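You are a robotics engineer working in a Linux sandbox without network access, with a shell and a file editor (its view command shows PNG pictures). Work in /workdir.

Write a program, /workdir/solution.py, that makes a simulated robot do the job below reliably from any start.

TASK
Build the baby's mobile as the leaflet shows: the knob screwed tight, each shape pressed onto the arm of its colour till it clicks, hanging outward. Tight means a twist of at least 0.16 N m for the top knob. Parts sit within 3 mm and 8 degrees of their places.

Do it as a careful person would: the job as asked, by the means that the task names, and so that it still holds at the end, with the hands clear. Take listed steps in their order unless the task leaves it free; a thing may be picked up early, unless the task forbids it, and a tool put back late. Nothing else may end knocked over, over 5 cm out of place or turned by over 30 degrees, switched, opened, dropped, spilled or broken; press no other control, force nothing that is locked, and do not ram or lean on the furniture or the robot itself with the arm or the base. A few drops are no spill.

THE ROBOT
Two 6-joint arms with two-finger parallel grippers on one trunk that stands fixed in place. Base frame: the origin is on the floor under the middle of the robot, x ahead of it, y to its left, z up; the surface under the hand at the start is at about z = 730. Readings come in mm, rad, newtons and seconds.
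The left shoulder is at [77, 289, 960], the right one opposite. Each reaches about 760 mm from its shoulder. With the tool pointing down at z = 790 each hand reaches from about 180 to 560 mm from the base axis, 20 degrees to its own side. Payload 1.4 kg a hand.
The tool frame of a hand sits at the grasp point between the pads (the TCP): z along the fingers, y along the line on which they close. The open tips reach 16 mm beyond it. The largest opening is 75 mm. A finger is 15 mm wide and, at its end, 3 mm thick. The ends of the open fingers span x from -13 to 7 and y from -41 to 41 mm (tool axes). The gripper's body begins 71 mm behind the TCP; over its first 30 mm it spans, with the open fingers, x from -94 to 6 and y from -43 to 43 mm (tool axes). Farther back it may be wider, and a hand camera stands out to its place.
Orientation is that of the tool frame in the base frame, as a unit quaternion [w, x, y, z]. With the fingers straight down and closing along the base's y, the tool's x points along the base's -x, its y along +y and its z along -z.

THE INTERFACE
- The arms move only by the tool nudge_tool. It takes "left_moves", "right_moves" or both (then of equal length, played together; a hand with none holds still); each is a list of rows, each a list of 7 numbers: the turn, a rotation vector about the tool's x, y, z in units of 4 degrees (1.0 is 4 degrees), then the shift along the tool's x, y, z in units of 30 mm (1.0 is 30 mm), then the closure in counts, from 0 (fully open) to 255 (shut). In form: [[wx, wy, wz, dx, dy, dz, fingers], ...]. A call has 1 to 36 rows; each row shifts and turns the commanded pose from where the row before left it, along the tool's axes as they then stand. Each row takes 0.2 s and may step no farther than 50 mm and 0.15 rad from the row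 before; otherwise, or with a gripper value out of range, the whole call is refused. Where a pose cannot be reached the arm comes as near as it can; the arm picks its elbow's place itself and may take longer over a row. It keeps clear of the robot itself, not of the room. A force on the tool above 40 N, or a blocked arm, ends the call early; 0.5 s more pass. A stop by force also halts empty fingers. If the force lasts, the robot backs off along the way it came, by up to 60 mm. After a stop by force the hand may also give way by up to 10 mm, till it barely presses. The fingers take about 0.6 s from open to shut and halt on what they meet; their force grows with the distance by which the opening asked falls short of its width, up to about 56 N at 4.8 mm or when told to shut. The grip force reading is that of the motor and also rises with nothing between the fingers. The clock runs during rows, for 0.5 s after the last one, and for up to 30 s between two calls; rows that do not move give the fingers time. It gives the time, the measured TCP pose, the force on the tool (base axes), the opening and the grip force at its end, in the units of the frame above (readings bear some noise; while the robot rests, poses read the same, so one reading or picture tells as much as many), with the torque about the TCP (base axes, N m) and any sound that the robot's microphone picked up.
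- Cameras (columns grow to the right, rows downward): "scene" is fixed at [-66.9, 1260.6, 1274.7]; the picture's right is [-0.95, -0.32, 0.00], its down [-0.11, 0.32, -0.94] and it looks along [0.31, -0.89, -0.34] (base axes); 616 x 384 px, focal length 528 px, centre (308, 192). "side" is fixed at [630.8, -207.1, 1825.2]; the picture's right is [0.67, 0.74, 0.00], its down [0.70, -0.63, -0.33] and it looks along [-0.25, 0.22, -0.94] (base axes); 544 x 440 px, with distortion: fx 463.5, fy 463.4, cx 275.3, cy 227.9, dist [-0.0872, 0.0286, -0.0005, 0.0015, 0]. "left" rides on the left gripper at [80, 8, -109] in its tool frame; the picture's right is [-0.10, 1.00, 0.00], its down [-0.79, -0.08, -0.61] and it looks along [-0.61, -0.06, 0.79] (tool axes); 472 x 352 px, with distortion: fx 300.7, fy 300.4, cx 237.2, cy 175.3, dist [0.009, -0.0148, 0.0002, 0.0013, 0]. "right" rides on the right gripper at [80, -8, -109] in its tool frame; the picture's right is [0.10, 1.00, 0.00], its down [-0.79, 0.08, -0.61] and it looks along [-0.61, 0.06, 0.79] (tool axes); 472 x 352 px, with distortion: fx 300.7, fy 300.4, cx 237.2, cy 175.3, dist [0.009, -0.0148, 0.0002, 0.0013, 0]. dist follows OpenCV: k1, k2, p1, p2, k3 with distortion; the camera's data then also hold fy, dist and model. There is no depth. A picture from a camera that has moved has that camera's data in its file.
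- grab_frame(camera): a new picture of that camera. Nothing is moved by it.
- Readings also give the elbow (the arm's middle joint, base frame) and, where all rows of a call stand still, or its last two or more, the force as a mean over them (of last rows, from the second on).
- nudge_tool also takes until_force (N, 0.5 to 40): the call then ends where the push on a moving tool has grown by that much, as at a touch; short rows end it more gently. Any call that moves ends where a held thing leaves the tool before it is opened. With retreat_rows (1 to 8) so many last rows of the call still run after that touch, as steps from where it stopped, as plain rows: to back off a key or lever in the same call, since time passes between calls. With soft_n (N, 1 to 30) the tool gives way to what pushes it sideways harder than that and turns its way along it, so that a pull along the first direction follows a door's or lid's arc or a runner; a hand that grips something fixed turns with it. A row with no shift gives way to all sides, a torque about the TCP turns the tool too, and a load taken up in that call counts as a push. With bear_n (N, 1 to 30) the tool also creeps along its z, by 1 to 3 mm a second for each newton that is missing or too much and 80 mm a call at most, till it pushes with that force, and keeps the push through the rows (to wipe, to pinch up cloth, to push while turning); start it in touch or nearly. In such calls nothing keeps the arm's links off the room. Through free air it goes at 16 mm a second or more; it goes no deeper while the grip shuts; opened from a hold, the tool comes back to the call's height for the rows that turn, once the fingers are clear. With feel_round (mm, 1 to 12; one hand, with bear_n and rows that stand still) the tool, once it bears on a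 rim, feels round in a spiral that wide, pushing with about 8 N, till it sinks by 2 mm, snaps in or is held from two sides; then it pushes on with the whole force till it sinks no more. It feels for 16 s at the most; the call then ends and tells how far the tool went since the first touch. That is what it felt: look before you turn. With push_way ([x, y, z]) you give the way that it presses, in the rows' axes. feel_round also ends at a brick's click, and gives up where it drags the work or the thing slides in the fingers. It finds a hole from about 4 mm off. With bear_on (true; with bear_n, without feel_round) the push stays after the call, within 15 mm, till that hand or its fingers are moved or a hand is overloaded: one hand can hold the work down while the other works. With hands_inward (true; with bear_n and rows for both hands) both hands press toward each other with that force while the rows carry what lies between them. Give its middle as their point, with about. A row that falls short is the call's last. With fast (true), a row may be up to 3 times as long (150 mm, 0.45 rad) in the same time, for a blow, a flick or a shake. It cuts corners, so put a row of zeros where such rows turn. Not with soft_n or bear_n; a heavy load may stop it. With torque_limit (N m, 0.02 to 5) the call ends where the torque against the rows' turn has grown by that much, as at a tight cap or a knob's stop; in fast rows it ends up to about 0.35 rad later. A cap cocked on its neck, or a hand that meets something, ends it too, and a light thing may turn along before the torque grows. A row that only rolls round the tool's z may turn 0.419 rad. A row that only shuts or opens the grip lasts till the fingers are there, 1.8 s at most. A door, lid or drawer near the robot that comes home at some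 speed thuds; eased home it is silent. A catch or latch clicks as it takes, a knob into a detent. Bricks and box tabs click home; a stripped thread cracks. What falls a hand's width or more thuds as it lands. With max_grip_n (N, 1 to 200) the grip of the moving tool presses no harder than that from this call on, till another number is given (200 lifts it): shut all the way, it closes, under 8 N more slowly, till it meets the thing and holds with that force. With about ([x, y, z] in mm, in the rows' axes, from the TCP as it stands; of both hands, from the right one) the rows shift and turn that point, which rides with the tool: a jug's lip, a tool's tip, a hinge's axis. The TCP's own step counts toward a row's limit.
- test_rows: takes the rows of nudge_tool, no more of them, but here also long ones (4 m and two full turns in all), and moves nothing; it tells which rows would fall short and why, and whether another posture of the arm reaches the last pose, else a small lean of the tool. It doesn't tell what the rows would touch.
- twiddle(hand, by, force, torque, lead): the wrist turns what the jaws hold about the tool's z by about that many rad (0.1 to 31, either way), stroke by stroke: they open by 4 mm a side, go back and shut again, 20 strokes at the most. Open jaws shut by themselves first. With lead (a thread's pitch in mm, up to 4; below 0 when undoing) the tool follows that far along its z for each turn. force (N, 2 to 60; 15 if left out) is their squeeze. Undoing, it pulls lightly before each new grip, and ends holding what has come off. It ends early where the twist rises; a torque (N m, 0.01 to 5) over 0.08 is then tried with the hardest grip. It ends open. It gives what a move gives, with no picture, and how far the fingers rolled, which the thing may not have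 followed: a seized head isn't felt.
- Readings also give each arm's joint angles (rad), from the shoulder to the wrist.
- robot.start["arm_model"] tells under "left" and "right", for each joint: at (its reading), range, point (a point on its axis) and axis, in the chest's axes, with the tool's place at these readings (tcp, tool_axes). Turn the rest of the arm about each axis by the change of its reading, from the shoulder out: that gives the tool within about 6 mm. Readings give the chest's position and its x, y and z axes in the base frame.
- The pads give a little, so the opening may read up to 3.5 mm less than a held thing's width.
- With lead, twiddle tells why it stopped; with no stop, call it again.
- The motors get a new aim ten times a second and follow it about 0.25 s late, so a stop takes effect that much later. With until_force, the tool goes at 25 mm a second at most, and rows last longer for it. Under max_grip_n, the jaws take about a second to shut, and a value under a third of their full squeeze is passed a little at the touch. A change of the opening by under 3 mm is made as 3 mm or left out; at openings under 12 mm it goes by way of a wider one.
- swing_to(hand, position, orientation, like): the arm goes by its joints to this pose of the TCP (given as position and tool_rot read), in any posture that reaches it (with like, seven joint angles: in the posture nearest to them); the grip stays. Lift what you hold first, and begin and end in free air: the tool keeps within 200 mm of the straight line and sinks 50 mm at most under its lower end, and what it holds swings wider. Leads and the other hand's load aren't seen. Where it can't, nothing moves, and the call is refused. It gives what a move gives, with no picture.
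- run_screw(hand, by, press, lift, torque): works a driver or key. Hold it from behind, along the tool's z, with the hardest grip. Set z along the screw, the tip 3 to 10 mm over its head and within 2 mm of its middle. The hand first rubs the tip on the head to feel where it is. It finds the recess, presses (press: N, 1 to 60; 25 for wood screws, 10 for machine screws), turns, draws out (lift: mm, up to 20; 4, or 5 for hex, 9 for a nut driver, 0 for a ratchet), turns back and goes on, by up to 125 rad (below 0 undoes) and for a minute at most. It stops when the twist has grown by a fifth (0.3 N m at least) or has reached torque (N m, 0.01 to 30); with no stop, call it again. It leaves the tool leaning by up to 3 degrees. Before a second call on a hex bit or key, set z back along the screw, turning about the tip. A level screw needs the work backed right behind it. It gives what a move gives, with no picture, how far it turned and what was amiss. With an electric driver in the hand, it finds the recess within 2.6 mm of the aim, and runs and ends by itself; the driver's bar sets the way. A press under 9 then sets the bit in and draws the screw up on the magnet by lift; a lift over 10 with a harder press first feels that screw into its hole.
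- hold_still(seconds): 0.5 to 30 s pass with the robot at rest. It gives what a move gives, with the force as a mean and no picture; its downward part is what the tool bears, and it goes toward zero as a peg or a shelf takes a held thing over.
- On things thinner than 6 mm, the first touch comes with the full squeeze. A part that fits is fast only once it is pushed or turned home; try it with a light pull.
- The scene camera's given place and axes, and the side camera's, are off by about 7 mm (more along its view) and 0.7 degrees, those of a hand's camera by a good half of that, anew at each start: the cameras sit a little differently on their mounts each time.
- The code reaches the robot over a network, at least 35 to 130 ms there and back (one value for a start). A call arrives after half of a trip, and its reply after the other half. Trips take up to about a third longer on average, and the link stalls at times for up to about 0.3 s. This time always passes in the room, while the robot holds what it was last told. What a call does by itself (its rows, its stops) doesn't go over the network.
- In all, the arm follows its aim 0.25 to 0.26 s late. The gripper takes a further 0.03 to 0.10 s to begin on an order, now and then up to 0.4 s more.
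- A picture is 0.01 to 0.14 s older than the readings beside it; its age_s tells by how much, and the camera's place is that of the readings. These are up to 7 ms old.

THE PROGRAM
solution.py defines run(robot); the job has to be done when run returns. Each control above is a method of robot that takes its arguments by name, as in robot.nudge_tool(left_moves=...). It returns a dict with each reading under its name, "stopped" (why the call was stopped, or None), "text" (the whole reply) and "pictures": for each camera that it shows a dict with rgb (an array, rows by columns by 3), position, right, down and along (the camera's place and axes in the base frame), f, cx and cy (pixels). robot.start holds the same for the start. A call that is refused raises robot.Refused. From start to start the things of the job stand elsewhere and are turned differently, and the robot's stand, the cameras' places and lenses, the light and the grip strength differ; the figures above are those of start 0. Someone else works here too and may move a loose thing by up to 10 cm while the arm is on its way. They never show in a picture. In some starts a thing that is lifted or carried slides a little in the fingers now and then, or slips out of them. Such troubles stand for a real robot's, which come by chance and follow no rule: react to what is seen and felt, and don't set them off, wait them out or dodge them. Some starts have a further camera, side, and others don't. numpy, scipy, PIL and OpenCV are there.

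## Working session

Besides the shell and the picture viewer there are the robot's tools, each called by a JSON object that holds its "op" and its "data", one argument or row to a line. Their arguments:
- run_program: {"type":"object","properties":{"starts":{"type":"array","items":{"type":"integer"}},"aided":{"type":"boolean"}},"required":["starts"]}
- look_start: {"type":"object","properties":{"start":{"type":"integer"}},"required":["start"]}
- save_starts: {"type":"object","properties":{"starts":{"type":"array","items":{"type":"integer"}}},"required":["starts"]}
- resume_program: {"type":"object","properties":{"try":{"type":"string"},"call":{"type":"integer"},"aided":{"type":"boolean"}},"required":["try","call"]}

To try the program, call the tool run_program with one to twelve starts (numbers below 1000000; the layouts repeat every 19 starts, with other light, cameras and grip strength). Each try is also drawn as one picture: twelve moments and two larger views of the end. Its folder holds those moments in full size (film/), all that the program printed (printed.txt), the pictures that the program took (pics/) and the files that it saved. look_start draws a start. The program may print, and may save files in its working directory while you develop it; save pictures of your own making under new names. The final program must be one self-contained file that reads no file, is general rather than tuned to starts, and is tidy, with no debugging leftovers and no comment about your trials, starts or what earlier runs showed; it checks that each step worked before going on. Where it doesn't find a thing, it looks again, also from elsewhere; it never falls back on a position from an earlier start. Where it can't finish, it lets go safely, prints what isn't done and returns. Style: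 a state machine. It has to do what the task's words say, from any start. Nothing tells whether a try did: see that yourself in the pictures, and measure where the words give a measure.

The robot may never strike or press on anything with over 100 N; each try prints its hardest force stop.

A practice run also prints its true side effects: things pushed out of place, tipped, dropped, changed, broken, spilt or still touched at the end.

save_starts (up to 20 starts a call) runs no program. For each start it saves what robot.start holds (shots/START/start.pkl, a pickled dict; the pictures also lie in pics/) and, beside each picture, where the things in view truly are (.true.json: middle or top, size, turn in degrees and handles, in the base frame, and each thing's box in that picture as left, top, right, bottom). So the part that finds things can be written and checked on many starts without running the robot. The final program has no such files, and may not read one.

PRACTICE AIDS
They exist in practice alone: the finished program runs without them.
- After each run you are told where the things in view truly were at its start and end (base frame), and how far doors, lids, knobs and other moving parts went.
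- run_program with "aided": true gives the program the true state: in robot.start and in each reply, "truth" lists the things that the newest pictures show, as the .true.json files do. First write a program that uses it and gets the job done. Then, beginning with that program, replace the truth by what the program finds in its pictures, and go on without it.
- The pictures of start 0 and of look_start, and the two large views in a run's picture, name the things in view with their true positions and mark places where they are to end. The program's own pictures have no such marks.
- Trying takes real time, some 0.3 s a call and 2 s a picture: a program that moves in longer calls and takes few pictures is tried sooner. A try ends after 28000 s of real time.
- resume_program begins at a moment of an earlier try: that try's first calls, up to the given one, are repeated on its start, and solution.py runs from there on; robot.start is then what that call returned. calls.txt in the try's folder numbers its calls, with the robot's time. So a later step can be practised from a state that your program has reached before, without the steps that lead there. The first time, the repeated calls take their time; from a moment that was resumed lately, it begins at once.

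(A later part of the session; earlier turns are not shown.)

View /workdir/v/a.png

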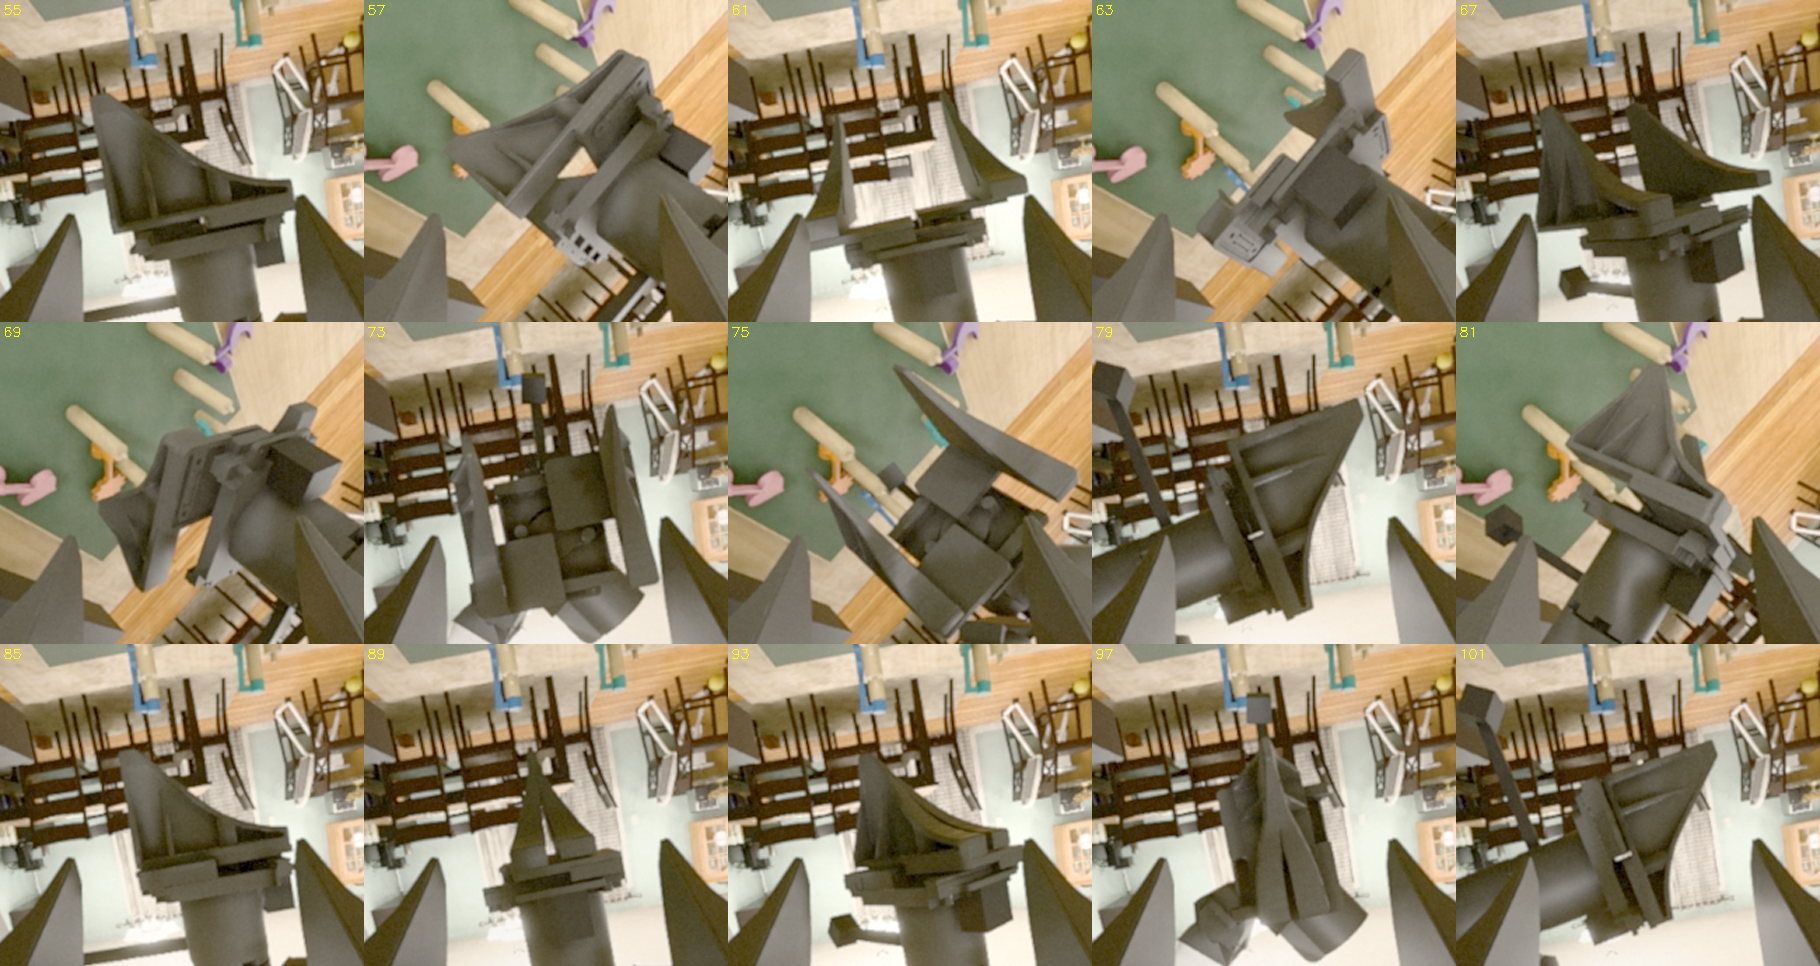

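View /workdir/v/b.png

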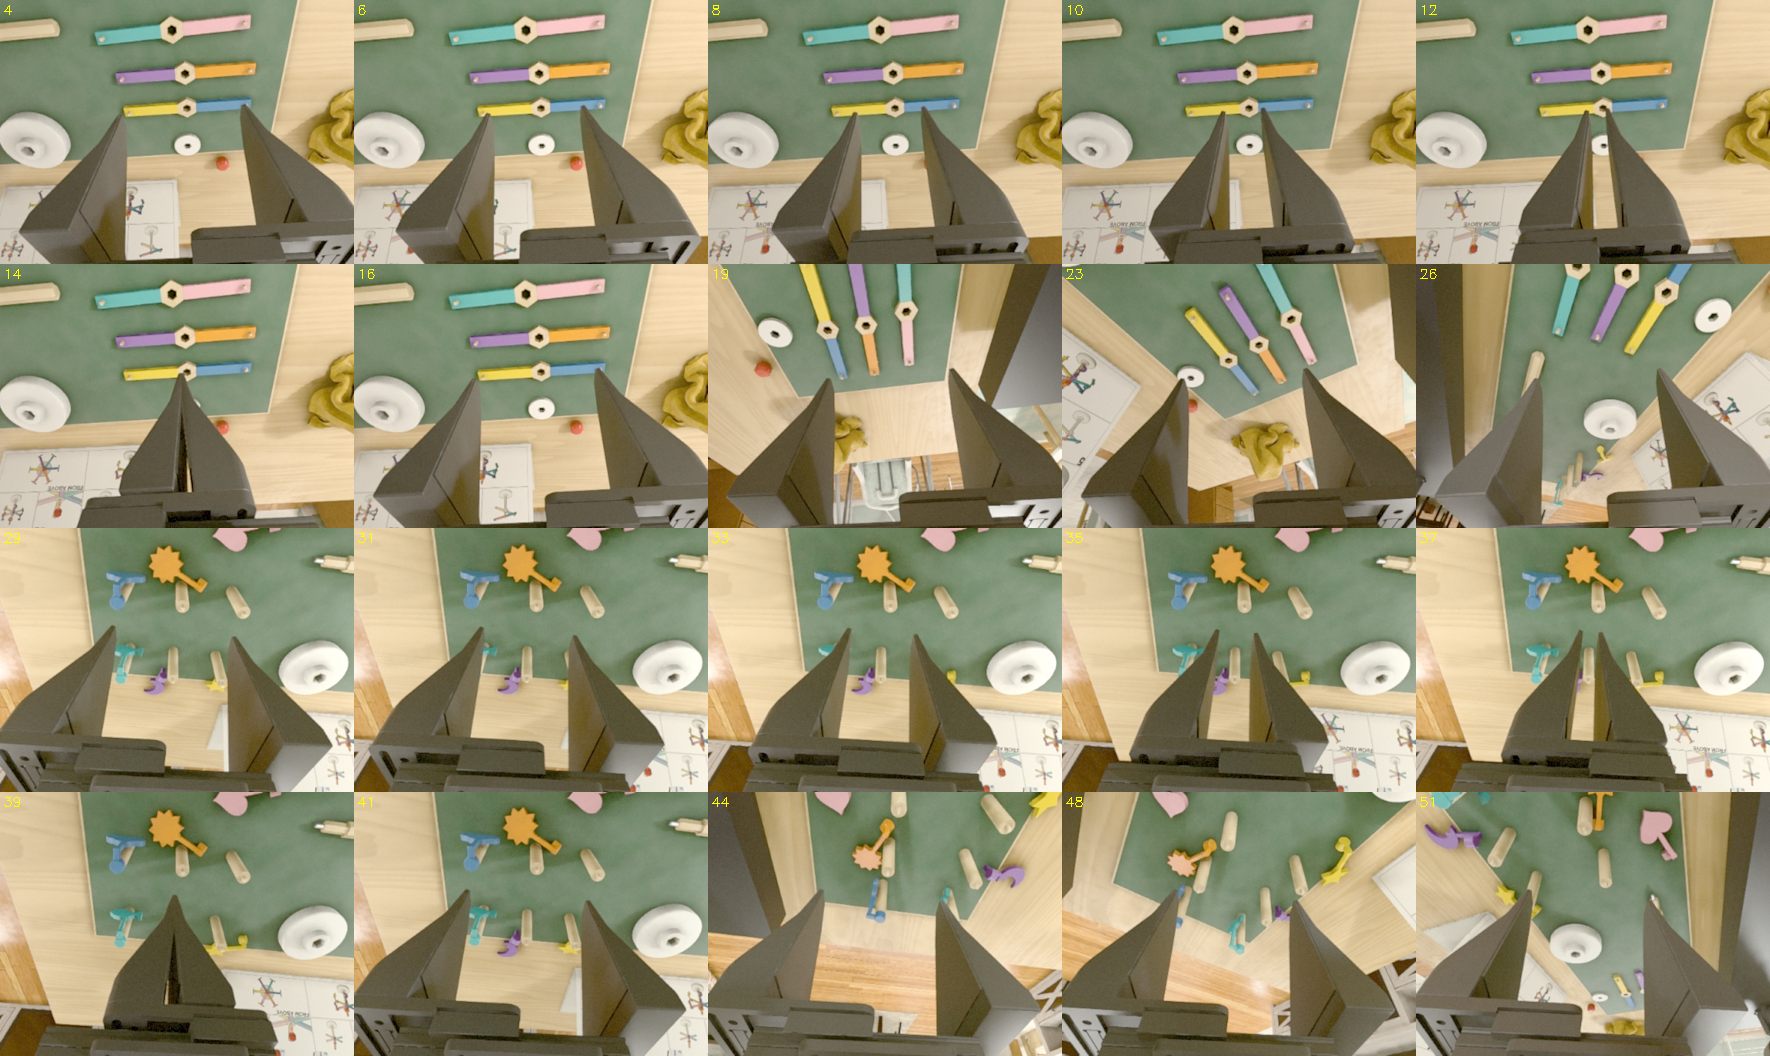

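```bash
cd /workdir && export OMP_NUM_THREADS=1 && cat > dev/g2.py <<'E'
__name__='x';exec(open('dev/g1.py').read())
def rect(p,T,ax,val,ra,rb,k=4):
    a,b=np.meshgrid(np.arange(*ra,1/k),np.arange(*rb,1/k));X=np.insert(np.stack([a.ravel(),b.ravel()],1),ax,val,1)
    u=p.px(ap(inv(p.T)@T,X)).reshape(*a.shape,2).astype(np.float32);im=cv2.remap(gam(p),u,None,cv2.INTER_CUBIC)
    for i in range(-200,200,10):
        for j in range(-300,200,10):
            cv2.circle(im,(int((i-ra[0])*k),int((j-rb[0])*k)),1 if i%50 or j%50 else 3,(0,255,255) if i and j else (0,0,255),-1)
    return im
ims=[rect(P[i],P[i].tool['right'],*a) for i,a in ((85,(1,5,(-120,100),(-150,25))),(79,(1,45,(-120,100),(-150,25))),(89,(0,-10,(-110,110),(-150,25))),(73,(2,-55,(-120,100),(-88,87))))]
mont(ims,'v/a.png',2)
E
python3 dev/g2.py >/dev/null
```

```text
(no output)
```

View /workdir/v/a.png

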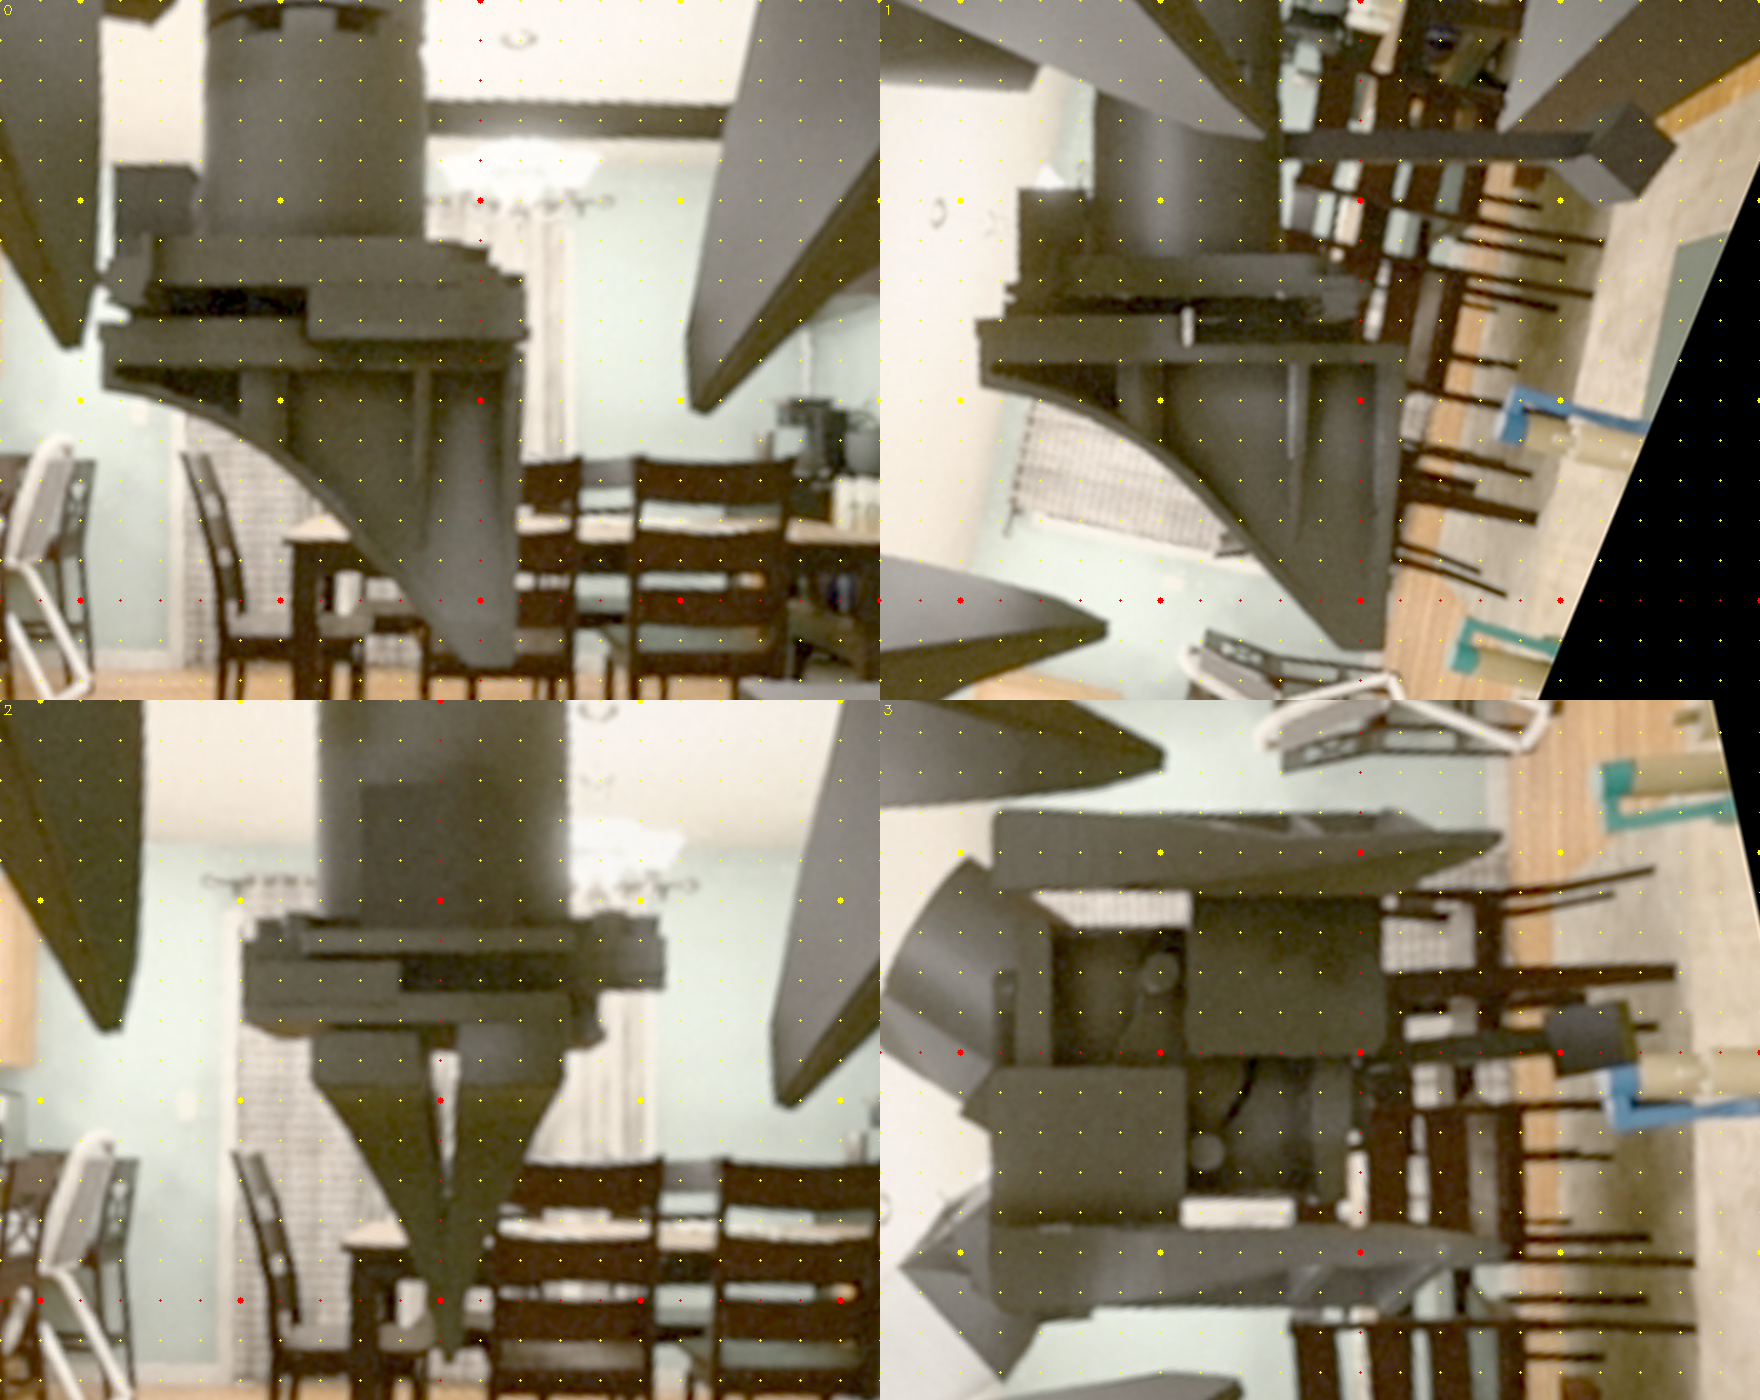

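```bash
cd /workdir && export OMP_NUM_THREADS=1
python3 -c "
import pickle
L=pickle.load(open('runs/003_start13/log.pkl','rb'))
import collections
d=collections.defaultdict(list)
for i,e in enumerate(L):
    if e[0]=='pic': d[e[4].get('tag')].append(i+1)
print(dict(d))
import crops
crops.crops('003_start13',d['knob']+d['mast'][:5],'v/a.png',4,4,(185,20,295,125))
"
```

```text
{'foot': [3, 5, 7, 9, 11], 'mast': [13, 15, 17, 19, 21, 23], 'arm': [25, 27, 29, 31, 33, 35], 'pin': [37, 39, 41, 43, 45, 47], 'disc': [49, 51, 53], 'knob': [55, 57, 59, 61, 63], 'yellow hanging star': [66, 68, 70, 72, 74, 76, 78, 80], 'pink hanging heart': [82, 84, 86, 88], 'orange hanging sun': [90, 92, 94, 96, 98], 'purple hanging moon': [100, 102, 104, 106, 108, 110, 112, 114], 'blue hanging cloud': [116, 118, 120, 122, 124, 126, 128], 'teal hanging fish': [130, 132, 134, 136, 138, 140, 142, 144], 'grip': [149, 152]}
```

View /workdir/v/a.png

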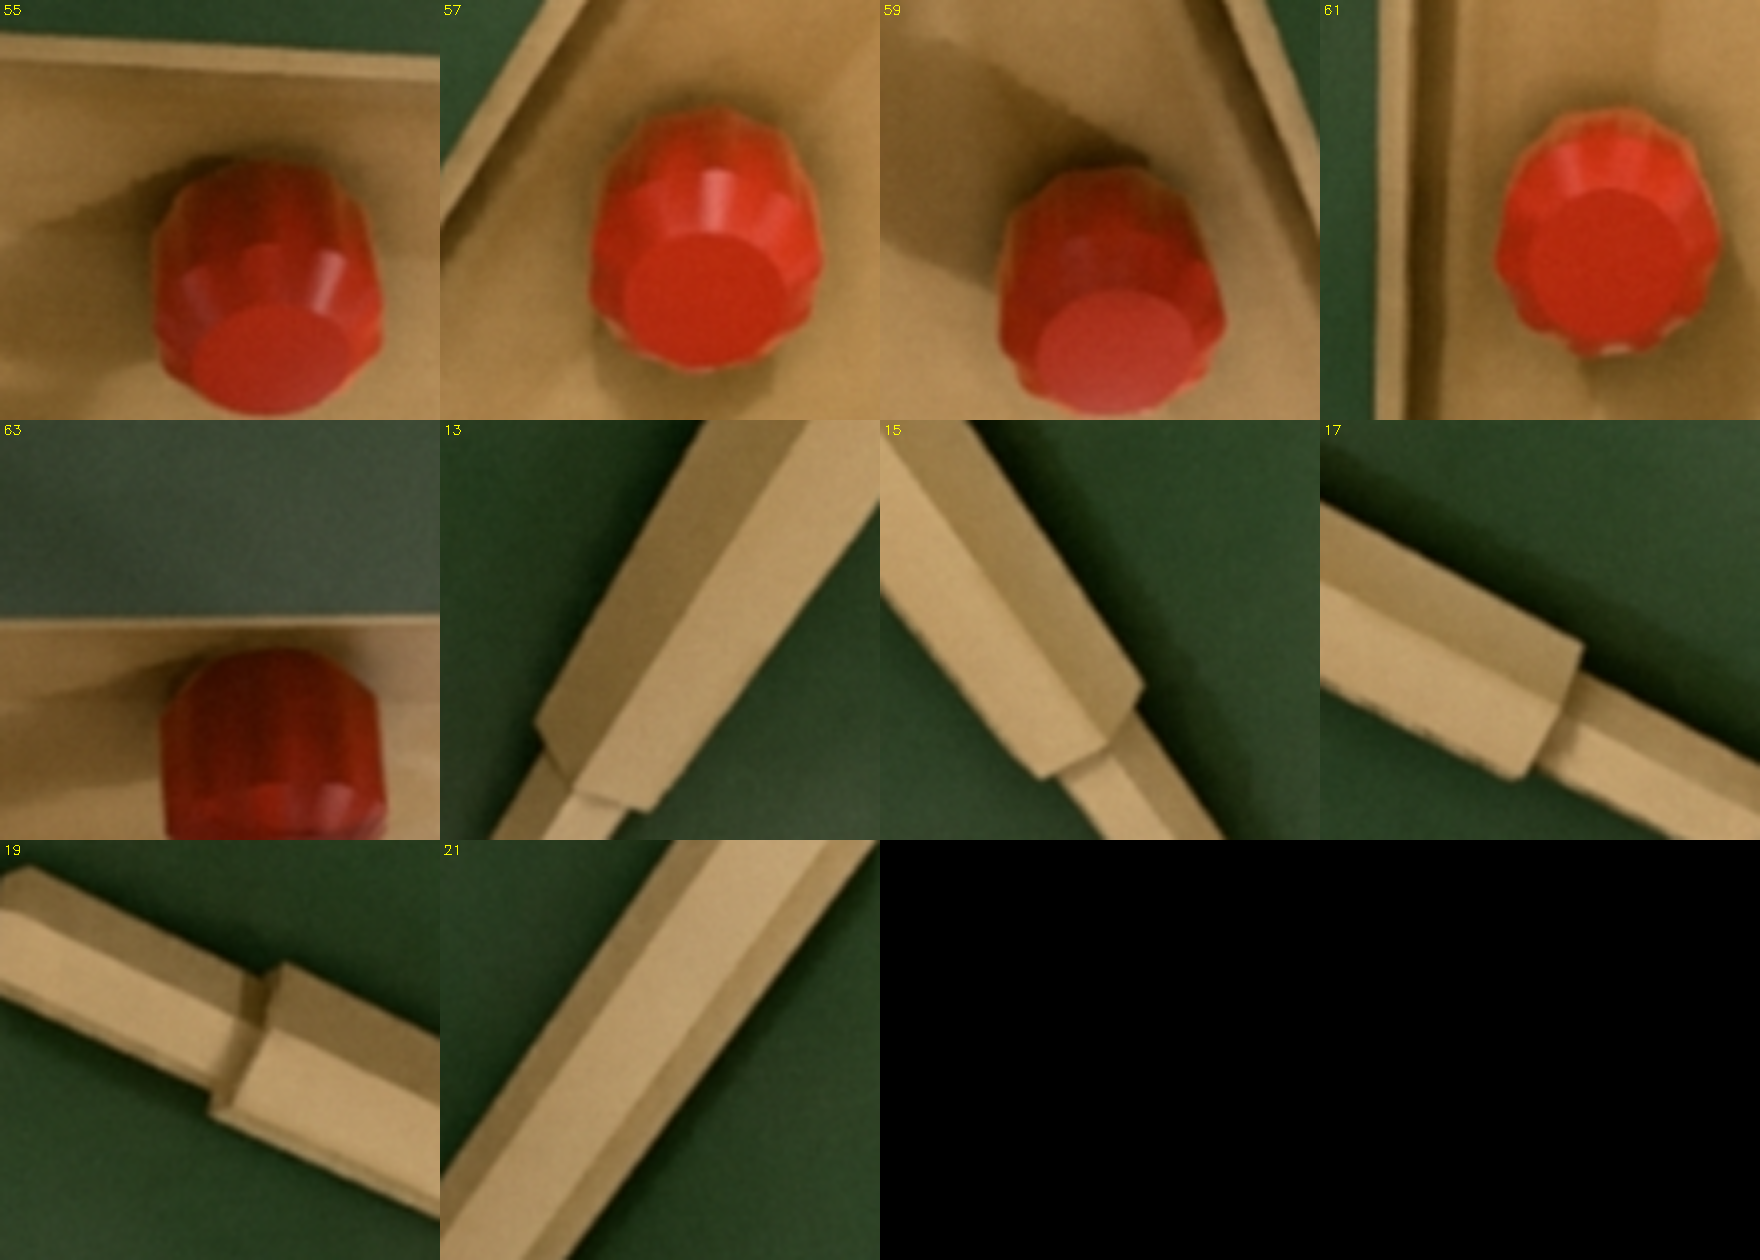

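```bash
cd /workdir && export OMP_NUM_THREADS=1 && cat > dev/sh2.py <<'E'
exec(open('dev/sh.py').read())
from scipy.optimize import minimize
OUT={'fish':[(28,-49),(22,-40),(11,-35),(-2,-35),(-15,-45),(-28,-38),(-28,-59),(-15,-52),(-2,-62),(11,-63),(22,-58)]}
_outline=outline
CA=np.radians([0,12,24,36,48,62,76,90,104,118,132,150])
def outline(n,G):
    if n=='moon':
        R,r,c=G['mR'],G['mr'],G['mc'];y=(R*R-r*r+c*c)/(2*c);a=np.linspace(np.arccos(y/R),2*np.pi-np.arccos(y/R),17);b=np.arccos((y-c)/r);b=np.linspace(2*np.pi-b,b,11)[1:-1]
        return np.r_[np.c_[R*np.cos(a),R*np.sin(a)],np.c_[c+r*np.cos(b),r*np.sin(b)]]+[G['my'],G['mz']]
    if n=='cloud':
        r=np.array([G[f'c{i}'] for i in range(len(CA))]);h=np.c_[r*np.sin(CA),-50+r*np.cos(CA)];return np.r_[h,h[:0:-1]*[-1,1]]
    return _outline(n,G)
G.update(mR=26.5,mr=22,mc=17,my=0,mz=-53,se=-46,kr=14.4,kh=18,kt=10.3,kH=25)
G.update({f'c{i}':r for i,r in enumerate([17.5,17.3,16.6,16,18,23,26,27.5,28,26.5,22,17])})
for i in range(11): G[f'fish{i}y']=G[f'fish{i}z']=0
def shapes(G):
    g=type('G',(),G);M=models(G)
    for n,c in SH.items():
        M[n]=Model([(loft([ring(18,0,g.cr),ring(18,g.ch,g.cr)]),c),(box(4,g.bx,-g.bw,g.bw,g.b0,g.b1),c),(box(g.s0,g.s1,-g.sw,g.sw,g.se,g.b0+1),c),(placed(prism(outline(n,G),g.p0,g.p1),turn=YZX),c)])
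    M['knob']=Model([(loft([ring(24,0,g.kr),ring(24,g.kh,g.kr),ring(24,g.kH,g.kt)]),'red')])
    return M
F={s:calib(('start13',s)) for s in SG};P=load('003_start13');P={i:p for i,p in P.items() if 54<i<146}
for p in P.values():
    p.T=F[p.side](p);p.Tp=p.T.copy();L=labels(p);p.score={c:cv2.GaussianBlur(np.where(L==COLOURS.index(c),1.,np.where(L==COLOURS.index('green'),-1,-.5)),(0,0),1.5) for c in ['purple']}
M=shapes(G);OBJ=pickle.load(open('dev/sh1.pkl','rb'))
n='moon';pics=[p for p in P.values() if p.o['tag'].endswith(n)];t=[t for t in pics[0].o['truth'] if t['name'].endswith(n)][0];m=M[n]
def pose(v,base): R=Rz(v[3])@Ry(v[4])@Rx(v[5])@base;return T4(np.array(t['centre'])+v[:3]-R@m.middle,R)
base=Ry(90);use=pics[::2];y=max(range(0,360,15),key=lambda y:silscore(use,m,pose(np.array([0,0,0,y,0,0.]),base),'purple'))
x0=np.array([0,0,0,y,0,0.]);s=minimize(lambda v:-silscore(use,m,pose(v,base),'purple'),x0,method='Nelder-Mead',options=dict(initial_simplex=np.vstack([x0,x0+np.eye(6)*4]),maxfev=250))
T=pose(s.x,base);OBJ[n]=dict(m=n,T=T,T0=T.copy(),sig=[5,5,5,.2,.2,.2])
T=T4([573,376,730],np.eye(3));OBJ['knob']=dict(m='knob',T=T,T0=T.copy(),sig=[1,1,.05,1e-4,1e-4,1e-4])
OBJ['fish0']={k:(v.copy() if k in('T','T0') else v) for k,v in OBJ['fish'].items()}
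for i,p in P.items():
    addscene(p,'s',OBJ,M)
    p.objs=[k for k in p.objs if p.side=='left' or 'arm' not in k[1]]
    p.objs+=['knob'] if p.side=='left' else [n for n in SH if n!='fish' or i>137 ]
pics=[p for i,p in P.items() if not 129<i<137]
bundle(pics,OBJ,G,[],shapes,(4,3,2,2,1.5),campri=(1,.003))
free='cr ch bx bw b0 b1 s0 s1 sw p0 p1 sR sr sz uR ur uz hw hs hz mR mr mc my mz se kr kh kt kH'.split()+[f'c{i}' for i in range(12)]+[f'fish{i}{a}' for i in range(11) for a in 'yz']
bundle(pics,OBJ,G,free,shapes,(2,1.5,1.2,1,.8,.8),campri=(1,.003),gsig=.7)
M=shapes(G)
for n in SH:
    T=OBJ[n]['T'];V=M[n].verts;print(n,T[:3,3],'up in obj',T[2,:3],'zmin',ap(T,V)[:,2].min().round(1),V.min(0),V.max(0))
pickle.dump((G,OBJ),open('dev/sh2.pkl','wb'))
k=(74,94,82,106,104,118,128,144,140,55,57,63)
mont([draw(P[i],[(M[OBJ[k]['m']],OBJ[k]['T']) for k in P[i].objs],2.5,(150,0,330,160)) for i in k],'v/a.png',4)
E
time python3 dev/sh2.py
```

```text
('start13', 'left') ['off', 'g', 'e', 'base'] chi 2.09 res [0.79 0.66 0.56 0.15 0.15 0.11]
('start13', 'right') ['off', 'g', 'e', 'base'] chi 2.35 res [0.65 0.84 0.67 0.12 0.12 0.15]
4 1.264 [0.06 0.  ] | 3 0.797 [0.12 0.  ] | 2 0.611 [0.15 0.  ] | 2 0.574 [0.17 0.  ] | 1.5 0.524 [0.18 0.  ] | 
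{}
2 0.543 [ 0.11 -0.  ] | 1.5 0.364 [ 0.16 -0.  ] | 1.2 0.366 [ 0.19 -0.  ] | 1 0.321 [ 0.21 -0.  ] | 0.8 0.302 [ 0.22 -0.  ] | 0.8 0.285 [ 0.23 -0.  ] | 
{'cr': 8.93, 'ch': 12.73, 'bx': 22.75, 'bw': 3.87, 'b0': 5.68, 'b1': 12.02, 's0': 15.84, 's1': 22.28, 'sw': 2.86, 'p0': 15.35, 'p1': 22.87, 'sR': 27.68, 'sr': 13.84, 'sz': -53.86, 'uR': 26.77, 'ur': 20.05, 'uz': -53.86, 'hw': 26.28, 'hs': 1.61, 'hz': -49.85, 'mR': 25.84, 'mr': 21.35, 'mc': 14.95, 'my': -0.28, 'mz': -53.85, 'se': -45.62, 'kr': 14.56, 'kh': 19.2, 'kt': 10.05, 'kH': 25.2, 'c0': 17.68, 'c1': 18.71, 'c2': 18.45, 'c3': 17.42, 'c4': 17.18, 'c5': 18.6, 'c6': 23.2, 'c7': 27.28, 'c8': 28.84, 'c9': 27.29, 'c10': 21.98, 'c11': 16.71, 'fish0y': -0.18, 'fish0z': -0.16, 'fish1y': -0.86, 'fish1z': 0.08, 'fish2y': -0.16, 'fish2z': 0.17, 'fish3y': -0.92, 'fish3z': 0.82, 'fish4y': -0.15, 'fish4z': -1.0, 'fish5y': 0.33, 'fish5z': 0.64, 'fish6y': 0.34, 'fish6z': -1.16, 'fish7y': -0.02, 'fish7z': -0.07, 'fish8y': -0.59, 'fish8z': -0.56, 'fish9y': -0.13, 'fish9z': -0.15, 'fish10y': -0.74, 'fish10z': 0.51}
star [ 511.78 -137.61  746.81] up in obj [ 0.9  -0.28  0.34] zmin 730.1 [ -8.8  -26.32 -76.25] [22.87 26.32 12.73]
sun [ 329.4  -260.62  747.64] up in obj [ 0.96 -0.01  0.29] zmin 739.2 [ -8.8  -25.46 -80.63] [22.87 25.46 12.73]
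heart [ 238.61 -173.06  746.96] up in obj [0.91 0.3  0.28] zmin 738.5 [ -8.8  -26.28 -77.28] [22.87 26.28 12.73]
moon [ 525.05 -304.28  764.8 ] up in obj [-0.99  0.05  0.15] zmin 730.2 [ -8.8  -26.12 -79.65] [22.87 14.29 12.73]
cloud [ 340.07 -370.25  825.21] up in obj [-0.09  0.    1.  ] zmin 758.7 [ -8.8  -27.98 -64.71] [22.87 27.98 12.73]
fish [ 470.04 -370.16  825.57] up in obj [-0.09  0.02  1.  ] zmin 760.9 [ -8.8  -27.67 -63.15] [22.87 27.82 12.73]
real	0m25.578s
user	0m25.346s
sys	0m0.194s
```

View /workdir/v/a.png

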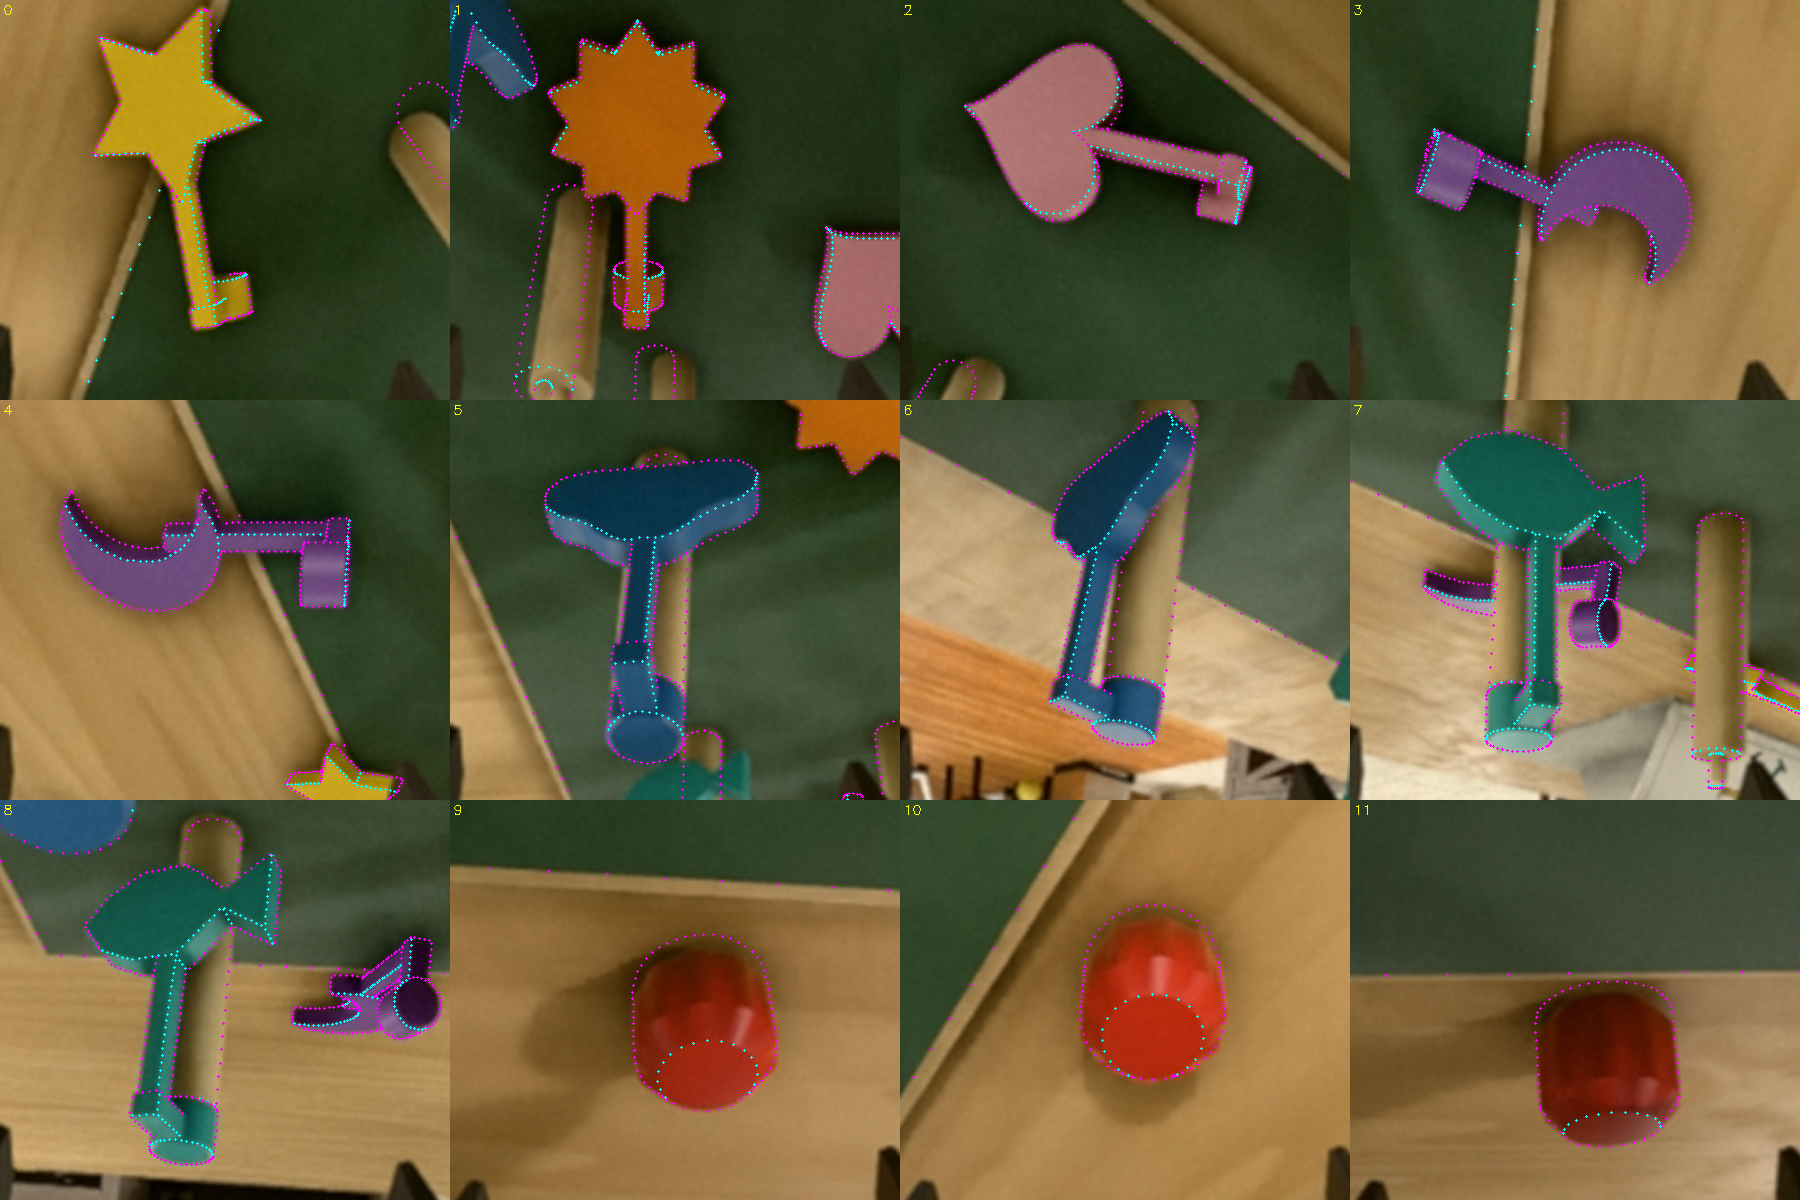

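```bash
cd /workdir && export OMP_NUM_THREADS=1 && python3 - <<'E'
s=open('dev/sh2.py').read()
s=s.replace("[ring(24,0,g.kr),ring(24,g.kh,g.kr)","[ring(24,0,g.kb),ring(24,g.kc,g.kr),ring(24,g.kh,g.kr)").replace("kr=14.4,","kr=14.4,kb=11,kc=4,cr=9,ch=12.8,bx=22.8,bw=3.9,b0=5.7,b1=12,s0=15.9,s1=22.2,sw=2.9,p0=15.4,p1=22.9,sr=13.8,hs=1.61,ur=20,").replace("mR=26.5,mr=22,mc=17,my=0,mz=-53","mR=25.9,mr=21.3,mc=15,my=0,mz=-53.8").replace("se kr","se kb kc kr")
s=s.replace("F={s:calib","POST=[(x,y) for y in (-31,99) for x in (219,302,385)]\nF={s:calib")
s=s.replace("pickle.dump((G,OBJ)","print([(k[2],(inv([o['T'] for k,o in OBJ.items() if 'board' in k[1]][0])@o['T'])[:2,3].round(1)) for k,o in OBJ.items() if k[1]=='post'])\nprint({k:round(float(G[k]),1) for k in 'fr fh fc br bh bc sa sc sd ma ml pa pl tr tl dr dh ha aw ah al hub px pr ph qr qh qpr qph fi'.split()})\nfor n in ('cloud','fish'): print(outline(n,G).round(1).tolist())\npickle.dump((G,OBJ)")
s=s.replace("k=(74,94,82,106,104,118,128,144,140,55,57,63)","k=(74,94,82,55,57,63)").replace("'v/a.png',4","'v/a.png',3")
open('dev/sh2.py','w').write(s)
E
python3 dev/sh2.py | cut -c1-900; python3 - <<'E'
import pickle,numpy as np
G,OBJ,_=pickle.load(open('/workdir/dev/b1.pkl','rb'))
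for st in ('start13','start3','start18'):
    B=[o['T'] for k,o in OBJ.items() if k[0]==st and 'board' in k[1]][0]
    print([(np.linalg.inv(B)@o['T'])[:2,3].round(1).tolist() for k,o in OBJ.items() if k[0]==st and k[1]=='post'])
E
```

```text
('start13', 'left') ['off', 'g', 'e', 'base'] chi 2.09 res [0.79 0.66 0.56 0.15 0.15 0.11]
('start13', 'right') ['off', 'g', 'e', 'base'] chi 2.35 res [0.65 0.84 0.67 0.12 0.12 0.15]
4 1.319 [ 0.06 -0.  ] | 3 0.658 [ 0.14 -0.  ] | 2 0.438 [ 0.18 -0.  ] | 2 0.383 [ 0.22 -0.  ] | 1.5 0.338 [ 0.24 -0.  ] | 
{}
2 0.392 [0.26 0.  ] | 1.5 0.28 [0.33 0.  ] | 1.2 0.309 [0.33 0.  ] | 1 0.29 [0.33 0.  ] | 0.8 0.282 [0.32 0.  ] | 0.8 0.276 [0.31 0.  ] | 
{'cr': 8.99, 'ch': 12.47, 'bx': 22.64, 'bw': 3.85, 'b0': 5.56, 'b1': 11.86, 's0': 15.74, 's1': 22.17, 'sw': 2.81, 'p0': 15.26, 'p1': 22.77, 'sR': 27.58, 'sr': 13.78, 'sz': -53.92, 'uR': 26.67, 'ur': 19.96, 'uz': -53.93, 'hw': 26.21, 'hs': 1.61, 'hz': -49.79, 'mR': 25.8, 'mr': 21.22, 'mc': 14.67, 'my': -0.24, 'mz': -53.92, 'se': -45.58, 'kb': 11.1, 'kc': 4.76, 'kr': 14.57, 'kh': 18.94, 'kt': 10.1, 'kH': 25.02, 'c0': 17.65, 'c1': 18.68, 'c2': 18.46, 'c3': 17.29, 'c4': 17.22, 'c5': 19.88, 'c6': 23.1, 'c7': 27.09, 'c8': 28.78, 'c9': 27.29, 'c10': 21.96, 'c11': 16.75, 'fish0y': -0.28, 'fish0z': -0.16, 'fish1y': -0.92, 'fish1z': 0.1, 'fish2y': -0.21, 'fish2z': 0.14, 'fish3y': -0.97, 'fish3z': 0.91, 'fish4y': -0.21, 'fish4z': -0.98, 'fish5y': 0.34, 'fish5z': 0.58, 'fish6y': 0.33, 'fish6z': -1.12, 'fish7y': -0.07, 'fish7z': -0.05, 'fish8y': -0.57, 'fish8z': -0.54, 'fish9y': -0.15, 'fish9z': -0.1
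star [ 511.62 -137.72  747.06] up in obj [ 0.9  -0.28  0.34] zmin 730.3 [ -8.85 -26.23 -76.24] [22.77 26.23 12.47]
sun [ 329.56 -260.54  747.84] up in obj [ 0.96 -0.01  0.29] zmin 739.3 [ -8.85 -25.37 -80.6 ] [22.77 25.37 12.47]
heart [ 238.68 -173.15  747.21] up in obj [0.91 0.3  0.28] zmin 738.7 [ -8.85 -26.21 -77.14] [22.77 26.21 12.47]
moon [ 524.83 -304.23  764.88] up in obj [-0.99  0.05  0.15] zmin 730.3 [ -8.85 -26.03 -79.67] [22.77 14.44 12.47]
cloud [ 340.11 -370.17  825.39] up in obj [-0.09  0.    1.  ] zmin 758.9 [ -8.85 -27.93 -64.69] [22.77 27.93 12.47]
fish [ 469.91 -370.02  825.61] up in obj [-0.09  0.02  1.  ] zmin 761.0 [ -8.85 -27.67 -63.11] [22.77 27.72 12.47]
[(0, array([215.9, -34.4])), (1, array([300. , -33.9])), (2, array([384.7, -33.9])), (3, array([215.8,  95.4])), (4, array([300.6,  95.6])), (5, array([384.3,  95.9]))]
{'fr': 62.1, 'fh': 25.1, 'fc': 2.4, 'br': 22.3, 'bh': 42.0, 'bc': 1.0, 'sa': 20.7, 'sc': 23.5, 'sd': 2.4, 'ma': 20.2, 'ml': 160.0, 'pa': 14.2, 'pl': 195.8, 'tr': 2.4, 'tl': 210.0, 'dr': 25.9, 'dh': 8.0, 'ha': 14.3, 'aw': 8.8, 'ah': 9.2, 'al': 115.0, 'hub': 32.4, 'px': 105.1, 'pr': 2.7, 'ph': 19.0, 'qr': 8.1, 'qh': 85.2, 'qpr': 2.3, 'qph': 96.5, 'fi': 4.1}
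[[0.0, -32.4], [3.9, -31.7], [7.5, -33.1], [10.2, -36.0], [12.8, -38.5], [17.6, -40.7], [22.4, -44.4], [27.1, -50.0], [27.9, -57.0], [24.1, -62.8], [16.3, -64.7], [8.4, -64.5], [-8.4, -64.5], [-16.3, -64.7], [-24.1, -62.8], [-27.9, -57.0], [-27.1, -50.0], [-22.4, -44.4], [-17.6, -40.7], [-12.8, -38.5], [-10.2, -36.0], [-7.5, -33.1], [-3.9, -31.7]]
[[27.7, -49.2], [21.1, -39.9], [10.8, -34.9], [-3.0, -34.1], [-15.2, -46.0], [-27.7, -37.4], [-27.7, -60.1], [-15.1, -52.1], [-2.6, -62.5], [10.9, -63.1], [21.3, -57.5]]
[[225.4, -30.6], [305.6, -30.6], [384.5, -31.6], [225.3, 100.5], [305.1, 98.2], [385.7, 99.6]]
[[225.0, -30.6], [303.6, -33.8], [385.8, -33.2], [226.2, 99.5], [305.7, 99.2], [385.3, 96.2]]
[[225.0, -30.2], [301.8, -33.2], [385.1, -30.7], [225.2, 102.1], [302.6, 97.8], [387.2, 100.6]]
```

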